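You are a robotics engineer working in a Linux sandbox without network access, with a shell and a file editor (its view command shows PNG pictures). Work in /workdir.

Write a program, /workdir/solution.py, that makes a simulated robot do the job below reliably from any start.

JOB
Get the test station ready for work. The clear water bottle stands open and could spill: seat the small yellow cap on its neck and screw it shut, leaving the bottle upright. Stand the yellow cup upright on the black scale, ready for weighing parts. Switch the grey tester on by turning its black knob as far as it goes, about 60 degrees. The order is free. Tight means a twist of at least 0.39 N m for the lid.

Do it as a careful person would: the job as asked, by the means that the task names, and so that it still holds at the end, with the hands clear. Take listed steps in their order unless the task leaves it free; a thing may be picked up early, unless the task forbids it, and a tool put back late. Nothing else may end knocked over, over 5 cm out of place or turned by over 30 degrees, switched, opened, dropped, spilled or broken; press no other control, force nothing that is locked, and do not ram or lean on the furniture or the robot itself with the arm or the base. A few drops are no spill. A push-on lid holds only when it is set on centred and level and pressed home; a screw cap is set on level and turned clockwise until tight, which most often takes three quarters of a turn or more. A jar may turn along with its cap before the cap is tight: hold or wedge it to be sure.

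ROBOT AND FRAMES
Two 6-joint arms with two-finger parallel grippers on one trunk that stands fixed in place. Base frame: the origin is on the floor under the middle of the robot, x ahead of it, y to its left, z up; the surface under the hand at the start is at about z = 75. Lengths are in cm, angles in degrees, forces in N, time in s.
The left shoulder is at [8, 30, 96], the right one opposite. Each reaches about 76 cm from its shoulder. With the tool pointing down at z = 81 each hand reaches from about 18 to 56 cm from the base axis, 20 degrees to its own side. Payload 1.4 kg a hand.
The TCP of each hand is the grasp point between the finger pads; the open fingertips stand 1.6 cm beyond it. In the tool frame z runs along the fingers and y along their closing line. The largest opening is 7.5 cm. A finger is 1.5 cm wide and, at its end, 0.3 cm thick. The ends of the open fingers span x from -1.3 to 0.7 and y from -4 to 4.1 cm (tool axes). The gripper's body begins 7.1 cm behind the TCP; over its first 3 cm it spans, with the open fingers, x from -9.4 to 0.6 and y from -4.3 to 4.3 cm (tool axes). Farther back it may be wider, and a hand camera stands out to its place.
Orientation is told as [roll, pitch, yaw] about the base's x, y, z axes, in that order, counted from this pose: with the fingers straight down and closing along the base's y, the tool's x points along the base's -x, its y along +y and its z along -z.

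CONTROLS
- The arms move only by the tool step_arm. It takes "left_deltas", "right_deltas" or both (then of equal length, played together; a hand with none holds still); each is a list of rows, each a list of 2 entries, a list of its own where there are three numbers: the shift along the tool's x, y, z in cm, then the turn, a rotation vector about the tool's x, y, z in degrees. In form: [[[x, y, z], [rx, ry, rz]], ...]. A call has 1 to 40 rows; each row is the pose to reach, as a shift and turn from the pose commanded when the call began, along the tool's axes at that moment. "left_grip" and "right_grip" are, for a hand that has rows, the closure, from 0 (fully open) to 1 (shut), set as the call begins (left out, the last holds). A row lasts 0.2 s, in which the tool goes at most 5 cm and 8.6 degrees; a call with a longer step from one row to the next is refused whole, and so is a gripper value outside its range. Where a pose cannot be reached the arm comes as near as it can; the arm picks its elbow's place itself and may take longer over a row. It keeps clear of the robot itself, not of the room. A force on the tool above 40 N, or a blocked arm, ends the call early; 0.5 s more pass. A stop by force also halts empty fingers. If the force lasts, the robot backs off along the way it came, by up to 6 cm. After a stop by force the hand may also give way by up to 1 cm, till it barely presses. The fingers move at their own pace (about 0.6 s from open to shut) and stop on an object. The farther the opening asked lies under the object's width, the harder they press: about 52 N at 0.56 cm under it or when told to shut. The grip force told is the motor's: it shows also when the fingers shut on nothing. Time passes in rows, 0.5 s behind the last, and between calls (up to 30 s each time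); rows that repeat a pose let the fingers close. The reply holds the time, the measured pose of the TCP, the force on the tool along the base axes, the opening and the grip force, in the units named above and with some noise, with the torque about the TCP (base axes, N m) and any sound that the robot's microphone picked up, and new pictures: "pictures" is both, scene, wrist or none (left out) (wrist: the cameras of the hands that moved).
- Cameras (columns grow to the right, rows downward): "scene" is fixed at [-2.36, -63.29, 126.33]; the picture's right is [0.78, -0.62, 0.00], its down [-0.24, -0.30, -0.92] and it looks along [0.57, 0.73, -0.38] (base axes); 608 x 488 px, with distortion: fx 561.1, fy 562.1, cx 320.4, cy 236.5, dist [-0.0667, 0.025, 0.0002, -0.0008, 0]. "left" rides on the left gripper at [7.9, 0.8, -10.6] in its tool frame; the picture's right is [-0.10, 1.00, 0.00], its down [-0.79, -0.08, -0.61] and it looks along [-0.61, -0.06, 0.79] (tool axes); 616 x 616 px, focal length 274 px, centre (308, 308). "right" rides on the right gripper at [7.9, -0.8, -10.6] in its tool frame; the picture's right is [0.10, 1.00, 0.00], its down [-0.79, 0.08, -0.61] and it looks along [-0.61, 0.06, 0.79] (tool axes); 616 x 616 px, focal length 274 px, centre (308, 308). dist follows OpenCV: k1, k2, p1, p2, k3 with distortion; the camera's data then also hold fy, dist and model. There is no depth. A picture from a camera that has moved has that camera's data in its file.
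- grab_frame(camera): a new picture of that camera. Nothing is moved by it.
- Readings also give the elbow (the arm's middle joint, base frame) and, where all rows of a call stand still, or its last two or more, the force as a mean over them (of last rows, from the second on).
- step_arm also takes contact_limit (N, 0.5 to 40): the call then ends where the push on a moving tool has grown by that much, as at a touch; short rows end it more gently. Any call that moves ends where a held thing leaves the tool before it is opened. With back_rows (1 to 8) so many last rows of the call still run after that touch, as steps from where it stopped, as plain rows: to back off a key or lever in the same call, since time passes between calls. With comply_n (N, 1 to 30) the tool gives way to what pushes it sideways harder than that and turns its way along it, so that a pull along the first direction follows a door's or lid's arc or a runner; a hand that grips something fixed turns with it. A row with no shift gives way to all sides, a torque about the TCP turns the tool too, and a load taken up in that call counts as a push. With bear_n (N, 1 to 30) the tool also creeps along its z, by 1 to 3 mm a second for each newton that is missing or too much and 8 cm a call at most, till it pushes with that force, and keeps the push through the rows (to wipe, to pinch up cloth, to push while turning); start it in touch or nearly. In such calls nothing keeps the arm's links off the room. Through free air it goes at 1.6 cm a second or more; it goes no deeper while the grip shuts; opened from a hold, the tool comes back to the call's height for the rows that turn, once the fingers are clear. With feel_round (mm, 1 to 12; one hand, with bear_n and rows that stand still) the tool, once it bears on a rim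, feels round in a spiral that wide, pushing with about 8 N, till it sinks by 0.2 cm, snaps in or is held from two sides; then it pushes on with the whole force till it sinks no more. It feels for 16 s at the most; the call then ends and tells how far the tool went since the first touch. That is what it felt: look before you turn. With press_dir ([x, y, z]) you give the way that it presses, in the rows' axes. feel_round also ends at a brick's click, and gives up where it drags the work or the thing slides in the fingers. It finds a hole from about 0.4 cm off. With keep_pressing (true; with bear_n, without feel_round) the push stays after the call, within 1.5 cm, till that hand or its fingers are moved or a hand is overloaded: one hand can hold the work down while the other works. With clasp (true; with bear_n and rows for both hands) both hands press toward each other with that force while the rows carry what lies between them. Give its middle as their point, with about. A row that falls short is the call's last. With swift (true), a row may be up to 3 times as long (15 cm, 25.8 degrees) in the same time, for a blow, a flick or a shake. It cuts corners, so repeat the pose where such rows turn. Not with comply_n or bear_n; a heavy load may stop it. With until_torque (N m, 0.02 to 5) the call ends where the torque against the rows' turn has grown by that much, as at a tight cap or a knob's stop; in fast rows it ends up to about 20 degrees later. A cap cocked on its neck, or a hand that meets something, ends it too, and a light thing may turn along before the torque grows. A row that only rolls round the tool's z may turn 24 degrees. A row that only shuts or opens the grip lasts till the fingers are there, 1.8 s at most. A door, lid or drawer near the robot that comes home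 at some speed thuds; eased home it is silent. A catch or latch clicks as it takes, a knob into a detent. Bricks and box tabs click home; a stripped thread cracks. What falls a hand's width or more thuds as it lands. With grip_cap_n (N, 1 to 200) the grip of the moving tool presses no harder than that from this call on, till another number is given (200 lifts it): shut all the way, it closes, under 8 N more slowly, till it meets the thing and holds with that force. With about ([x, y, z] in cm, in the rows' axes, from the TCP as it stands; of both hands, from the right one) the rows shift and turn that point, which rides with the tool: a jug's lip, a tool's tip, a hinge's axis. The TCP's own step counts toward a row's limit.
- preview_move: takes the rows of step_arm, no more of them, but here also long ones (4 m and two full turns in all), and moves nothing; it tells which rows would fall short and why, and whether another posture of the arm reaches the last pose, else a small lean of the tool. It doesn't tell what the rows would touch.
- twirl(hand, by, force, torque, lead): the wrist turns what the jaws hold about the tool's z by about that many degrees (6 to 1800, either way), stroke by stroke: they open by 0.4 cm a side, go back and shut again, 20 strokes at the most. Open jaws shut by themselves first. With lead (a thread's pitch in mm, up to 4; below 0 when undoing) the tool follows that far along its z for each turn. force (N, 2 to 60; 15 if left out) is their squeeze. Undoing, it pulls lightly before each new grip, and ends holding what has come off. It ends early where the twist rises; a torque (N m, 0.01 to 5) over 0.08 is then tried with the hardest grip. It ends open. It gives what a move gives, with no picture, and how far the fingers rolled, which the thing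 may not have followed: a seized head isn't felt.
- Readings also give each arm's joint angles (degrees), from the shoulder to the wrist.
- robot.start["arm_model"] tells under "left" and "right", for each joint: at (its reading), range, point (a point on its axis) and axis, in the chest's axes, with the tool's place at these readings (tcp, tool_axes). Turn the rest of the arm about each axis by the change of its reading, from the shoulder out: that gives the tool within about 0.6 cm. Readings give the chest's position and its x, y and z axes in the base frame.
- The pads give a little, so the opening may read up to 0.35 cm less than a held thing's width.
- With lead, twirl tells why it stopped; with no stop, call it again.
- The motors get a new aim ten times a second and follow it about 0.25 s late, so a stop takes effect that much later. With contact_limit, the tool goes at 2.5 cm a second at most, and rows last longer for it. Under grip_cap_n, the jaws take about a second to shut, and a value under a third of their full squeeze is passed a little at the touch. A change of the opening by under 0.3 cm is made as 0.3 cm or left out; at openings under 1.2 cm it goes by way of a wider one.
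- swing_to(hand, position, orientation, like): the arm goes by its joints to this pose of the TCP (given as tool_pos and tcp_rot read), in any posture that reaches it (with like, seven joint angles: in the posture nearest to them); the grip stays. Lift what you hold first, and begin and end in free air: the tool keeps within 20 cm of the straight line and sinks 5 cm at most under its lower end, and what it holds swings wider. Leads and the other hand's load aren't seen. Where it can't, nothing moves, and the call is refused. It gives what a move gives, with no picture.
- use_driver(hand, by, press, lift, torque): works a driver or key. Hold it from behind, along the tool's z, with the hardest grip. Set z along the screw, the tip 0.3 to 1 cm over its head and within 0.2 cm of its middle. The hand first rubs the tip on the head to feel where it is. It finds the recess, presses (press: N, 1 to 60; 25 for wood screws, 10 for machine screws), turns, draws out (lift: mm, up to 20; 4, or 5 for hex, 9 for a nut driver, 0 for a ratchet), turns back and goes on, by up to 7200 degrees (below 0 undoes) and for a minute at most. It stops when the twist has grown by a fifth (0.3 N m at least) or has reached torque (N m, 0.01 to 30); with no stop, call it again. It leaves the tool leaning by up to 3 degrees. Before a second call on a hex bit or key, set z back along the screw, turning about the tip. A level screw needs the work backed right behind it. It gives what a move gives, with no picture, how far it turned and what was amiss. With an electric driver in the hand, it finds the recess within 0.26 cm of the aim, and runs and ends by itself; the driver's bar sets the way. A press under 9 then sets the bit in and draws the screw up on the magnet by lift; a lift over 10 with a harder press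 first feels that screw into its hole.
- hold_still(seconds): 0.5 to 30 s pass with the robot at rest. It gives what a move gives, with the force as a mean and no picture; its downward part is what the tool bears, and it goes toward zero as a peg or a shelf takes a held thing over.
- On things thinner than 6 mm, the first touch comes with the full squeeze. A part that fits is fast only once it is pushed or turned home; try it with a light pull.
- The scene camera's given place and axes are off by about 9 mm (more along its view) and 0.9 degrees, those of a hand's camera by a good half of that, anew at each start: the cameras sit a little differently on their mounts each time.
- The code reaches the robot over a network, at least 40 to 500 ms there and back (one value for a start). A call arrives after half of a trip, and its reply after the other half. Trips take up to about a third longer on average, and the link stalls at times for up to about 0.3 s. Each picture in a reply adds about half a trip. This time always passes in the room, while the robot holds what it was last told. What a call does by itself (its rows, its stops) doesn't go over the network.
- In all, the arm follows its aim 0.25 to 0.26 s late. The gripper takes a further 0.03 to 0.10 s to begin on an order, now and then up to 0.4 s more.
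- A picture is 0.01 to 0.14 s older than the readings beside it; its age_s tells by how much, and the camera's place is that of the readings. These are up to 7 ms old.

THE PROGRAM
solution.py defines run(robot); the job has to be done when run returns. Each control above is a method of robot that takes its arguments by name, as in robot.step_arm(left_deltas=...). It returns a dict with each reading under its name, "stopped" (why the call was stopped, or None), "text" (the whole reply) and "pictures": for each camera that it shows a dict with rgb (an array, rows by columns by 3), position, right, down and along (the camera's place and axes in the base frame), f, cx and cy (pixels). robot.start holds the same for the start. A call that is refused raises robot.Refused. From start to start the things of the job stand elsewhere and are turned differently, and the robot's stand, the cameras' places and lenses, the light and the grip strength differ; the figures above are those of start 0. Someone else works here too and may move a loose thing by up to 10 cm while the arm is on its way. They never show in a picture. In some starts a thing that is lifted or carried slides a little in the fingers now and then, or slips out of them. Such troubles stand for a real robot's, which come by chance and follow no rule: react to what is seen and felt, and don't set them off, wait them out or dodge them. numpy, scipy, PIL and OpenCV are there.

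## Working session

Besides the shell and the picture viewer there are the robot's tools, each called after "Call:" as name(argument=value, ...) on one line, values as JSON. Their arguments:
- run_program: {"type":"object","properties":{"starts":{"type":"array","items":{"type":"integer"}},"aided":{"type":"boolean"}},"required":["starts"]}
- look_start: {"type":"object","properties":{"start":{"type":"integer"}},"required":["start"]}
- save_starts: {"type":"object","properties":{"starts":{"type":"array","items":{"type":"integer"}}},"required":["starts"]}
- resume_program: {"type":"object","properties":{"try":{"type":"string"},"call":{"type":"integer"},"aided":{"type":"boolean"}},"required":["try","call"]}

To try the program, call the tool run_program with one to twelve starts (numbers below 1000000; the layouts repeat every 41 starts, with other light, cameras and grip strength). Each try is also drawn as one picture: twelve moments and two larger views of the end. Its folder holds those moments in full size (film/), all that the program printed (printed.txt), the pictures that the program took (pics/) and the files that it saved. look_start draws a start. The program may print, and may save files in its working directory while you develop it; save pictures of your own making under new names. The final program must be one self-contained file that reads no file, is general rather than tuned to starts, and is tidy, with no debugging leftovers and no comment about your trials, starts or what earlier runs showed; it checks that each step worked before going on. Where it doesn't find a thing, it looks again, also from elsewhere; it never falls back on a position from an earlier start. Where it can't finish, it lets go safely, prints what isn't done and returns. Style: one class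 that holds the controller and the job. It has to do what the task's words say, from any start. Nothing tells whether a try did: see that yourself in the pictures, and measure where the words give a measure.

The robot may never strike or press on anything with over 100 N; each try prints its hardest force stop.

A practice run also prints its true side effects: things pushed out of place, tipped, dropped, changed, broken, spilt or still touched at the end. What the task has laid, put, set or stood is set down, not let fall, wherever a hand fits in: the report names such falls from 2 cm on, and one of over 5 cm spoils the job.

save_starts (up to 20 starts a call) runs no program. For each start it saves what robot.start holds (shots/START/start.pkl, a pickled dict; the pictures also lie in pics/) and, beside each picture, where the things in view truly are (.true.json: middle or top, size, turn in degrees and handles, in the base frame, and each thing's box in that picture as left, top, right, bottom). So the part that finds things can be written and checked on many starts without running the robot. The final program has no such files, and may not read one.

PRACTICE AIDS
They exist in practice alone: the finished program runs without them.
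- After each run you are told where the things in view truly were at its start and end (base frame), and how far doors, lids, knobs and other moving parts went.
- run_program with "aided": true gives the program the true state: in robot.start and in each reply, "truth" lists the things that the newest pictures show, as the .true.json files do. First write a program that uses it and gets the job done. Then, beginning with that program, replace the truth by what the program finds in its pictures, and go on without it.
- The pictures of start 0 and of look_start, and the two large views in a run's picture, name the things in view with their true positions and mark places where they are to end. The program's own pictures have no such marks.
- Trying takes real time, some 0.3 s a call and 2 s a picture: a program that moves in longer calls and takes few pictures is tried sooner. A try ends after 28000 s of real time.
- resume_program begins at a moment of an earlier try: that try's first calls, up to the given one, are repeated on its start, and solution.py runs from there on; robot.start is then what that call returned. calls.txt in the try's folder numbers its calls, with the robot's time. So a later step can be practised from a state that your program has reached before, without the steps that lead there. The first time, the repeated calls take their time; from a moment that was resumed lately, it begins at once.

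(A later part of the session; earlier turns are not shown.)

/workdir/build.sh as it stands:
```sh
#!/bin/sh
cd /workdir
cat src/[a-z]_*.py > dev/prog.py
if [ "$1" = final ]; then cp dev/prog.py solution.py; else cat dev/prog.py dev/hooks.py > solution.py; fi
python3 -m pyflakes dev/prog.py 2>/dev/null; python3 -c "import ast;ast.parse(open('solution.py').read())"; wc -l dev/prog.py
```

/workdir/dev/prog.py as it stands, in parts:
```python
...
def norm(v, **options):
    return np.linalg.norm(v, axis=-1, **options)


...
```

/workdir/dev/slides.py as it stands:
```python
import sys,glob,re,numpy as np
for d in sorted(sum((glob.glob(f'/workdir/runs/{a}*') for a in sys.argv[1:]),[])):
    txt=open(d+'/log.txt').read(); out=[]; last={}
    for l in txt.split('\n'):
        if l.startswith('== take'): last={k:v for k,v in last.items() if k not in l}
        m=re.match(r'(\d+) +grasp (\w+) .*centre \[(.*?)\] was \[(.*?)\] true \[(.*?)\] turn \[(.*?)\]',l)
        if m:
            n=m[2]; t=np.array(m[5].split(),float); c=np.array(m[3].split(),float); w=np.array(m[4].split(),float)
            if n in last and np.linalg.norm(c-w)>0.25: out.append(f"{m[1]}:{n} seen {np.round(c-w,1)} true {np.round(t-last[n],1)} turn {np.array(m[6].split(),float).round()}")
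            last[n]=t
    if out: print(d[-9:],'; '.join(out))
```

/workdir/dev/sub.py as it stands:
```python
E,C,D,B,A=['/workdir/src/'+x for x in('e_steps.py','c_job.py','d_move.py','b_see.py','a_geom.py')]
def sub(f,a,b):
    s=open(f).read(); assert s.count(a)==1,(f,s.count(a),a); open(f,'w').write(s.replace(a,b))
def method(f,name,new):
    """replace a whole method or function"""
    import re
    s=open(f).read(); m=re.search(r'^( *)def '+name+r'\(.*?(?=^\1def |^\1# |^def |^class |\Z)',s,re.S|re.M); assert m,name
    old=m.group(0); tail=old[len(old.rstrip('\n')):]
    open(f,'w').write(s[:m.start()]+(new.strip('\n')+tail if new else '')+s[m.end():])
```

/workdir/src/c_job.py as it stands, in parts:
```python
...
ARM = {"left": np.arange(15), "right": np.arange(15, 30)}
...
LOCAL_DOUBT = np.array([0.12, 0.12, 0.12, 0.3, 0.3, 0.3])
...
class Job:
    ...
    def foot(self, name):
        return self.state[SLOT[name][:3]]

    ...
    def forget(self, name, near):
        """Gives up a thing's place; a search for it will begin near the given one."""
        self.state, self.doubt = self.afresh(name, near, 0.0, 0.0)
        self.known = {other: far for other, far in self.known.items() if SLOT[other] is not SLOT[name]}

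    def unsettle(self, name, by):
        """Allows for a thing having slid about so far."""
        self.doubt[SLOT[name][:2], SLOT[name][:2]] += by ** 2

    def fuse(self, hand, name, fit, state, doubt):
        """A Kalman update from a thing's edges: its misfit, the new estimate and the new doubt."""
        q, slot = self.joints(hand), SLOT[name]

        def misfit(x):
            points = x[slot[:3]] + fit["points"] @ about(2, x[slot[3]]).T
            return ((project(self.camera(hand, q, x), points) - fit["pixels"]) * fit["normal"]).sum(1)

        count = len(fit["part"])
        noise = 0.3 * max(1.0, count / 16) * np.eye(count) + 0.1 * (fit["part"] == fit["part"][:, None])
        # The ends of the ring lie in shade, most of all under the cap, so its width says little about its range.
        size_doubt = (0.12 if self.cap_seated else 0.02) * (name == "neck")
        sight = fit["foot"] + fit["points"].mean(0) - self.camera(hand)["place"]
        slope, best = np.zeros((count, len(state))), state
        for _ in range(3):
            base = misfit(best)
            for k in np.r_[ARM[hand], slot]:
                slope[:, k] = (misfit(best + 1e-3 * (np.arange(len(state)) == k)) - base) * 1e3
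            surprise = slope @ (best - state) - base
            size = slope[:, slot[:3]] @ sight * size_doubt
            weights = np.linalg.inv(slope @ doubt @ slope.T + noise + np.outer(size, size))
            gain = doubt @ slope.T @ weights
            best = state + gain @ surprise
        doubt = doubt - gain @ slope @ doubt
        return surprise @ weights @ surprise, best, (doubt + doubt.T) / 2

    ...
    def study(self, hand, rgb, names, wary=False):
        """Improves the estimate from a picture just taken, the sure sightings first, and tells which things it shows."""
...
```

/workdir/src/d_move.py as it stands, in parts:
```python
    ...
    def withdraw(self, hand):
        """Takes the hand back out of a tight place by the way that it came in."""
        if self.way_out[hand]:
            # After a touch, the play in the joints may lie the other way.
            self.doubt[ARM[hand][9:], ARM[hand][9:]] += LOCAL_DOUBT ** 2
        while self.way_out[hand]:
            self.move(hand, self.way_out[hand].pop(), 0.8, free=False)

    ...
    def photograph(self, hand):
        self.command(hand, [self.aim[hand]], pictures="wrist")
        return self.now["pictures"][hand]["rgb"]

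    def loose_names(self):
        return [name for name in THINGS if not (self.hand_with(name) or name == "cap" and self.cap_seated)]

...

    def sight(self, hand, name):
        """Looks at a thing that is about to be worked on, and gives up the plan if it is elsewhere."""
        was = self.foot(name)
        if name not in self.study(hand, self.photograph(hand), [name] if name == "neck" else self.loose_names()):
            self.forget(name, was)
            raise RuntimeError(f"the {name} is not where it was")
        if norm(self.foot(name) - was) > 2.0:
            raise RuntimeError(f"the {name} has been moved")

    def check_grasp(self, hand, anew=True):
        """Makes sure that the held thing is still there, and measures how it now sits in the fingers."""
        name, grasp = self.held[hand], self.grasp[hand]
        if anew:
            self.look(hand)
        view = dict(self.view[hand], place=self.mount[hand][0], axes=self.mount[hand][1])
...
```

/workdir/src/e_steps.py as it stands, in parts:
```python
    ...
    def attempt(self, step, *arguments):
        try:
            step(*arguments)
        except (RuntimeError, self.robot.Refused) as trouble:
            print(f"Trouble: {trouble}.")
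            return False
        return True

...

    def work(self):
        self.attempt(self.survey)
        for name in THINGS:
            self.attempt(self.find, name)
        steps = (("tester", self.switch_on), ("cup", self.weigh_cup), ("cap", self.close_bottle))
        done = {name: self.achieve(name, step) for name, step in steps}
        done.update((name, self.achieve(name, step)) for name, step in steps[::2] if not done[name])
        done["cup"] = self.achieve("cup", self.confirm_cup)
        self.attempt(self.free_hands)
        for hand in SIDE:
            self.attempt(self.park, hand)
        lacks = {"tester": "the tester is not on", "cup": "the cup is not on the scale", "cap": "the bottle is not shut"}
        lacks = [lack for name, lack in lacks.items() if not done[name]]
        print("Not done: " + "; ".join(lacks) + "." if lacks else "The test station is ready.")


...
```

```bash
cd /workdir; sed -i 's/np.linalg.norm(c-w)>0.25/(np.linalg.norm(c-w)>0.15 or np.linalg.norm(t-last[n])>0.5)/' dev/slides.py; python3 dev/slides.py 03 04 | cut -c1-250; grep -l "slipped\|left the tool" runs/*/log.txt; grep -h "EVENT" runs/*/log.txt | awk '{print $2}' | sort | uniq -c; ls runs | wc -l
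```

```text
_start256 100:cap seen [ 0.2  0.  -0.3] true [-0.  -0.1 -0.1] turn [0. 2. 1.]; 102:cap seen [ 0.2  0.  -0.3] true [-0.   0.   0.2] turn [0. 2. 0.]
_start263 55:cup seen [ 0.1 -0.1 -0. ] true [ 0.1 -0.3  0. ] turn [-2. -1.  0.]
_start267 97:cap seen [-0.2 -0.   0.3] true [ 0.2  0.1 -0.2] turn [-0. -2.  1.]; 100:cap seen [-0.2 -0.   0.3] true [ 0.  0. -0.] turn [-0. -2.  1.]; 104:cap seen [-0.2 -0.   0.4] true [0. 0. 0.] turn [-0. -2.  0.]
_start270 56:cup seen [ 0.1 -0.2 -0. ] true [ 0.1  0.1 -0.1] turn [-2. -1. -0.]; 58:cup seen [ 0.1 -0.2 -0.1] true [ 0.1  0.  -0. ] turn [-2. -1. -0.]; 93:cap seen [-0.2  0.   0.3] true [-0.2 -0.1  0.1] turn [ 0. -1. -0.]; 95:cap seen [-0.2  0.   0.2
_start272 58:cup seen [ 0.1  0.  -0.1] true [-0.3  0.3  0.1] turn [ 1. -2.  1.]; 60:cup seen [ 0.1  0.  -0.1] true [ 0.1 -0.1  0. ] turn [ 1. -2.  1.]; 117:cap seen [ 0.7  0.1 -1.2] true [-0.1 -0.1 -0.1] turn [-1.  2.  0.]; 126:cap seen [ 0.1 -0.  -0
_start276 52:cup seen [ 0.1  0.1 -0.1] true [ 0.   0.1 -0. ] turn [ 0. -2. -0.]; 54:cup seen [ 0.1  0.  -0.1] true [-0.  -0.2 -0.1] turn [-1. -2. -2.]; 95:cap seen [-0.1 -0.   0.2] true [0.3 0.  0. ] turn [-1. -0. -1.]; 97:cap seen [-0.1  0.   0.3] t
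_start280 64:cap seen [-0.1 -0.   0.2] true [ 0.3 -0.3 -0.1] turn [0. 1. 0.]; 68:cap seen [ 0.1  0.  -0.1] true [ 0.  -0.1 -0. ] turn [1. 2. 0.]
_start250 54:cup seen [ 0.1  0.1 -0.1] true [ 0.1 -0.1 -0.1] turn [ 2. -1.  2.]; 94:cap seen [-0.2 -0.   0.3] true [ 0.3 -0.2 -0.3] turn [-0.  1.  0.]; 96:cap seen [-0.4 -0.   0.6] true [ 0.  -0.1  0. ] turn [ 0. -0. -0.]; 99:cap seen [-0.3 -0.   0.5
_start255 93:cap seen [ 0.1 -0.  -0.1] true [ 0.1  0.2 -0.3] turn [-2.  2.  0.]
_start275 93:cap seen [-0.2 -0.   0.4] true [ 0.2  0.1 -0.3] turn [-1. -1.  0.]; 99:cap seen [-0.1 -0.   0.2] true [-0.  0. -0.] turn [ 0. -0.  0.]
_start279 99:cap seen [-0.1  0.   0.2] true [ 0.  -0.   0.2] turn [-0.  0. -0.]; 102:cap seen [-0.1  0.   0.2] true [-0.1 -0.1 -0. ] turn [-0.  0. -0.]; 105:cap seen [-0.1  0.   0.2] true [ 0.1  0.  -0. ] turn [-0.  0. -0.]; 119:cap seen [-0.1  0.   
_start280 93:cap seen [-0.1 -0.   0.2] true [ 0.2 -0.2 -0.2] turn [-1.  0.  0.]
_start284 56:cup seen [ 0.1 -0.1 -0. ] true [0.1 0.4 0.1] turn [-2. -1.  0.]; 58:cup seen [ 0.1 -0.1 -0. ] true [-0.   0.1  0. ] turn [-2. -1. -0.]
_start246 53:cup seen [ 0.1  0.1 -0.1] true [-0.2  0.1 -0. ] turn [ 1. -1.  0.]; 55:cup seen [ 0.1  0.1 -0.1] true [ 0.1 -0.2  0.1] turn [ 3. -1.  3.]
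_start254 54:cup seen [ 0.1 -0.1 -0.1] true [-0.1  0.1 -0.1] turn [-0. -1.  2.]; 56:cup seen [ 0.1 -0.1 -0.1] true [ 0.1 -0.   0.1] turn [-1. -1.  1.]
_start257 51:cup seen [ 0.  -0.2 -0.1] true [0.  0.3 0.1] turn [-2. -1.  1.]; 52:cup seen [ 0.  -0.2 -0. ] true [ 0.  -0.1  0. ] turn [-0. -1.  2.]
_start279 53:cup seen [ 0.  -0.  -0.1] true [ 0.5 -0.1 -0.1] turn [-8. -0. -3.]
_start280 54:cup seen [ 0.   0.1 -0. ] true [ 0.4 -0.6 -0.4] turn [ 0. -0. -1.]
_start257 50:cup seen [ 0.  -0.2 -0. ] true [0.1 0.3 0. ] turn [-1. -1.  2.]; 51:cup seen [ 0.  -0.2 -0. ] true [-0.1  0.   0.1] turn [-2. -1.  1.]
_start275 77:cup seen [ 0.1  0.  -0.1] true [-0.2  0.1  0.2] turn [ 1. -2. -0.]; 79:cup seen [ 0.1  0.  -0.1] true [0.2 0.  0.1] turn [ 0. -2. -0.]
_start280 55:cup seen [ 0.   0.2 -0. ] true [ 0.4 -0.5 -0.3] turn [ 1. -0. -2.]; 56:cup seen [ 0.   0.2 -0. ] true [-0.  0.  0.] turn [-1. -0. -2.]
start4107 96:cap seen [0. 0. 0.] true [-0.1  0.6 -0.4] turn [-2.  1. -1.]
start4112 55:cup seen [-0. -0.  0.] true [-0.3  0.2  0.6] turn [1. 0. 1.]
start4120 103:cap seen [ 0. -0.  0.] true [ 0.6 -0.  -0. ] turn [1. 1. 1.]
start4127 129:cap seen [0. 0. 0.] true [ 0.3  0.  -0.6] turn [0. 1. 0.]
start4134 55:cup seen [-0.  -0.1 -0. ] true [ 0.3 -0.5 -0.3] turn [ 4. -2.  1.]
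runs/023_start221/log.txt
runs/023_start231/log.txt
runs/027_start234/log.txt
runs/028_start234/log.txt
runs/040_start4128/log.txt
      9 bottle
     12 cap
      8 cup
118
```

```bash
cd /workdir; for r in 023_start221 023_start231 027_start234 028_start234; do echo "--- $r"; grep "slipped\|left the tool" -B4 -A3 runs/$r/log.txt | sed 's/miss \(\[[^]]*\]\) \[[^]]*\]/\1/; s/ |.*//' | cut -c1-150 | head -12; done; grep -H "EVENT" runs/*/log.txt | grep -v "tilt [0-9] calls" | cut -c1-150; grep -H "EVENT \(bottle\|cap\)" runs/*/log.txt | cut -c6-130
```

```text
--- 023_start221
149  route 0.6s 2 
150 368s go r [34.2 -1.4 91.9 62.7 71.6 -10.2] [0.03 0.04 0.05] F [4 5 -3] Tz -0.11 0.0 gap 7.49 
151 374s go r [30. -37.9 104. -14.6 24.8  0.2] [0.05 0.14 -0.04] F [-4 2 -5] Tz -0.01 -0.02 gap 7.49 
151  route 0.6s 3 
  TEXT 152 ['stopped in row 4 (left hand): the held thing left the tool; the commanded pose is now the measured one']
!! drive the left arm was stopped: stopped in row 4 (left hand): the held thing left the tool; the commanded pose is now the measured one
== recover
152  route 0.5s 2 
153 379s go l [41.4 12.4 105.4  4.5 41.5 -0.5] [0.07 0.05 0.14] F [-3 3 -3] Tz 0.0 -0.02 gap 0.0 
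--- 023_start231
  TEXT 161 ['stops so far: 1, the hardest at 40 N']
161 373s go l [53.3 12.6 97.8 -14.8 43.2  0.7] [0.02 0.09 0.38] F [-1 1 0] Tz -0.05 -0.06 gap 4.51 
  TEXT 162 ['stops so far: 1, the hardest at 40 N']
162 374s grip l 0.0 -> 3.04 51.9
  TEXT 163 ['stops so far: 1, the hardest at 40 N', 'stopped in row 15 (left hand): the held thing left the tool; the commanded pose is now the measur
163 379s go l [53.4 13.5 98.6 -78.2 42.2  1.2] [-0.35 0.48 1.57] F [2 0 2] Tz -0.02 0.05 gap 0.0 stopped in row 15 (left hand): the held thing left th
  TEXT 164 ['stops so far: 1, the hardest at 40 N']
164 380s go l [53.6 13.2 98.5 -79.7 43.1  1.6] [-0.14 0.2  1.4 ] F [-9 1 2] Tz 0.02 0.0 gap 0.0 
  TEXT 165 ['stops so far: 1, the hardest at 40 N']
--
  TEXT 170 ['stops so far: 1, the hardest at 40 N']
170 391s go l [53.2 12.6 97.1 -15.2 41.5  0.1] [-0.03 0.04 -0.38] F [-1 1 -1] Tz -0.07 -0.06 gap 4.54 
--- 027_start234
266 572s go l [24.3 15.3 96. -36.8 41.7 -0.7] [0.28 0.53 -0.15] F [1 1 -1] Tz -0.04 -0.08 gap 4.55 
267 574s go l [24.5 15.3 96.2 -36.7 42.3 -0.7] [0.46 0.59 0.04] F [1 1 -2] Tz -0.04 -0.09 gap 4.55 
268 575s go l [24.5 15.3 96.4 -36.8 42.5 -0.9] [0.46 0.55 0.14] F [0 1 -1] Tz -0.03 -0.06 gap 4.55 
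269 576s grip l 2.5 -> 2.97 30.9
  TEXT 270 ['stopped in row 15 (left hand): the held thing left the tool; the commanded pose is now the measured one']
!! drive the left arm was stopped: stopped in row 15 (left hand): the held thing left the tool; the commanded pose is now the measured one
== let_go left
271 582s grip l 4.5 -> 4.51 0.0
272 585s go l [24.2  14.4 100.4 -103.3  45.9  -2.8] [-0.01 0.05 -0.07] F [-2 0 -4] Tz -0.02 -0.06 gap 4.51 
--
308 662s grip l 4.5 -> 4.51 0.0
309 665s go l [23.9 15.3 96.3 -34.7 42.4  0.9] [0.05 0.14 0.03] F [4 0 4] Tz -0.11 -0.06 gap 4.51 
--- 028_start234
235 509s go l [24.1 14.9 96.3 -34.5 42.2  0.6] [0.07 0.12 0.01] F [2 0 3] Tz -0.07 -0.07 gap 4.55 
236 510s go l [24.  14.8 96.2 -34.6 41.8  0.4] [0.02 0.06 -0.1 ] F [0 2 -1] Tz -0.01 -0.09 gap 4.55 
237 511s grip l 2.6 -> 2.97 25.5
238 512s grip l 0.0 -> 2.94 51.3
  TEXT 239 ['stopped in row 15 (left hand): the held thing left the tool; the commanded pose is now the measured one']
!! drive the left arm was stopped: stopped in row 15 (left hand): the held thing left the tool; the commanded pose is now the measured one
Traceback (most recent call last):
 File "solution.py", line 1495, in run
  try: _run(_Robot(robot))
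--
  try: r = f(self, *a, **k)
       ~^^^^^^^^^^^^^^^
runs/021_start205/log.txt:EVENT bottle moved [60.7 9.7 85.6] -> [47.3 3.2 84.5] tilt 44 calls 51 58
runs/021_start205/log.txt:EVENT bottle moved [47.3 3.2 84.5] -> [42.5 2.5 78.1] tilt 90 calls 58 61
runs/021_start221/log.txt:EVENT bottle moved [50.7 24. 85.6] -> [41.  9.8 84.5] tilt 44 calls 79 87
runs/021_start221/log.txt:EVENT bottle moved [41.  9.8 84.5] -> [38.4 5.4 78.1] tilt 90 calls 87 93
runs/021_start231/log.txt:EVENT bottle moved [58.5 23.3 85.6] -> [50.  9.4 84.3] tilt 47 calls 68 77
runs/021_start231/log.txt:EVENT bottle moved [50.  9.4 84.3] -> [46.8 5.6 78.1] tilt 90 calls 77 81
021_start205/log.txt:EVENT bottle moved [60.7 9.7 85.6] -> [47.3 3.2 84.5] tilt 44 calls 51 58
021_start205/log.txt:EVENT bottle moved [47.3 3.2 84.5] -> [42.5 2.5 78.1] tilt 90 calls 58 61
021_start221/log.txt:EVENT bottle moved [50.7 24. 85.6] -> [41.  9.8 84.5] tilt 44 calls 79 87
021_start221/log.txt:EVENT bottle moved [41.  9.8 84.5] -> [38.4 5.4 78.1] tilt 90 calls 87 93
021_start231/log.txt:EVENT bottle moved [58.5 23.3 85.6] -> [50.  9.4 84.3] tilt 47 calls 68 77
021_start231/log.txt:EVENT bottle moved [50.  9.4 84.3] -> [46.8 5.6 78.1] tilt 90 calls 77 81
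021_start233/log.txt:EVENT bottle moved [53.1 2.8 85.6] -> [41.1 -0.2 85.6] tilt 0 calls 51 58
023_start233/log.txt:EVENT cap moved [52.9 2.7 96.1] -> [44.7 3.5 96.1] tilt 6 calls 139 143
023_start233/log.txt:EVENT cap moved [44.7 3.5 96.1] -> [45.5 2.6 96.1] tilt 3 calls 143 145
023_start233/log.txt:EVENT cap moved [45.5 2.6 96.1] -> [44.9 1.7 96. ] tilt 0 calls 145 153
027_start235/log.txt:EVENT bottle moved [55.5 16.2 85.7] -> [53.5 17. 86.6] tilt 2 calls 121 125
027_start235/log.txt:EVENT bottle moved [53.7 16.9 86.4] -> [51.9 17.4 87.3] tilt 4 calls 132 135
031_start272/log.txt:EVENT cap moved [58.6 23.9 96.1] -> [58.3 22.8 96. ] tilt 0 calls 212 222
031_start279/log.txt:EVENT cap moved [35.3 -11.9 96. ] -> [34.2 -11.8 96.1] tilt 2 calls 127 134
031_start279/log.txt:EVENT cap moved [34.2 -11.8 96.1] -> [34.8 -12.4 96. ] tilt 0 calls 134 139
033_start279/log.txt:EVENT cap moved [34.9 -11.7 96.1] -> [35. -12.5 96. ] tilt 0 calls 213 218
036_start254/log.txt:EVENT cap moved [55.6 13.7 96.1] -> [54.7 13. 96. ] tilt 0 calls 145 150
036_start275/log.txt:EVENT cap moved [24.6 14.7 96. ] -> [24.9 15.5 96.1] tilt 2 calls 338 345
039_start4107/log.txt:EVENT cap moved [44.7 6.1 96. ] -> [45.3 6.7 96.1] tilt 2 calls 135 142
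039_start4107/log.txt:EVENT cap moved [45.3 6.7 96.1] -> [44.6 6.2 96. ] tilt 0 calls 142 147
040_start4124/log.txt:EVENT cap moved [41.4 -29.  96. ] -> [40.7 -28.5 96. ] tilt 1 calls 134 141
```

```bash
cd /workdir; cat > /tmp/e2.py <<'EOF'
exec(open('/workdir/dev/sub.py').read())
sub(C,'''    def fuse(self''','''    def loosen(self, hand):
        """Allows for the play in an arm's joints having shifted, as it may after a touch."""
        self.doubt[ARM[hand][9:], ARM[hand][9:]] += LOCAL_DOUBT ** 2

    def fuse(self''')
sub(D,'''            # After a touch, the play in the joints may lie the other way.
            self.doubt[ARM[hand][9:], ARM[hand][9:]] += LOCAL_DOUBT ** 2
''','''            self.loosen(hand)
''')
method(D,'sight','''
    def sight(self, hand, name):
        """Looks at a thing that is about to be worked on, twice if need be, and gives up the plan if it is elsewhere."""
        was = self.foot(name)
        for _ in range(2):
            if name in self.study(hand, self.photograph(hand), [name] if name == "neck" else self.loose_names()):
                if norm(self.foot(name) - was) > 2.0:
                    raise RuntimeError(f"the {name} has been moved")
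                return
            self.loosen(hand)
            self.unsettle(name, 0.4)
        self.forget(name, was)
        raise RuntimeError(f"the {name} is not where it was")
''')
sub(E,"except (RuntimeError, self.robot.Refused) as trouble:","except (RuntimeError, ValueError, self.robot.Refused) as trouble:")
sub(E,'''    def work(self):
''','''    def work(self):
        """Does the three parts, gives those that failed a second round, and looks at the light cup once more."""
''')
EOF
python3 /tmp/e2.py; ./build.sh
```

```text
1494 dev/prog.py
```

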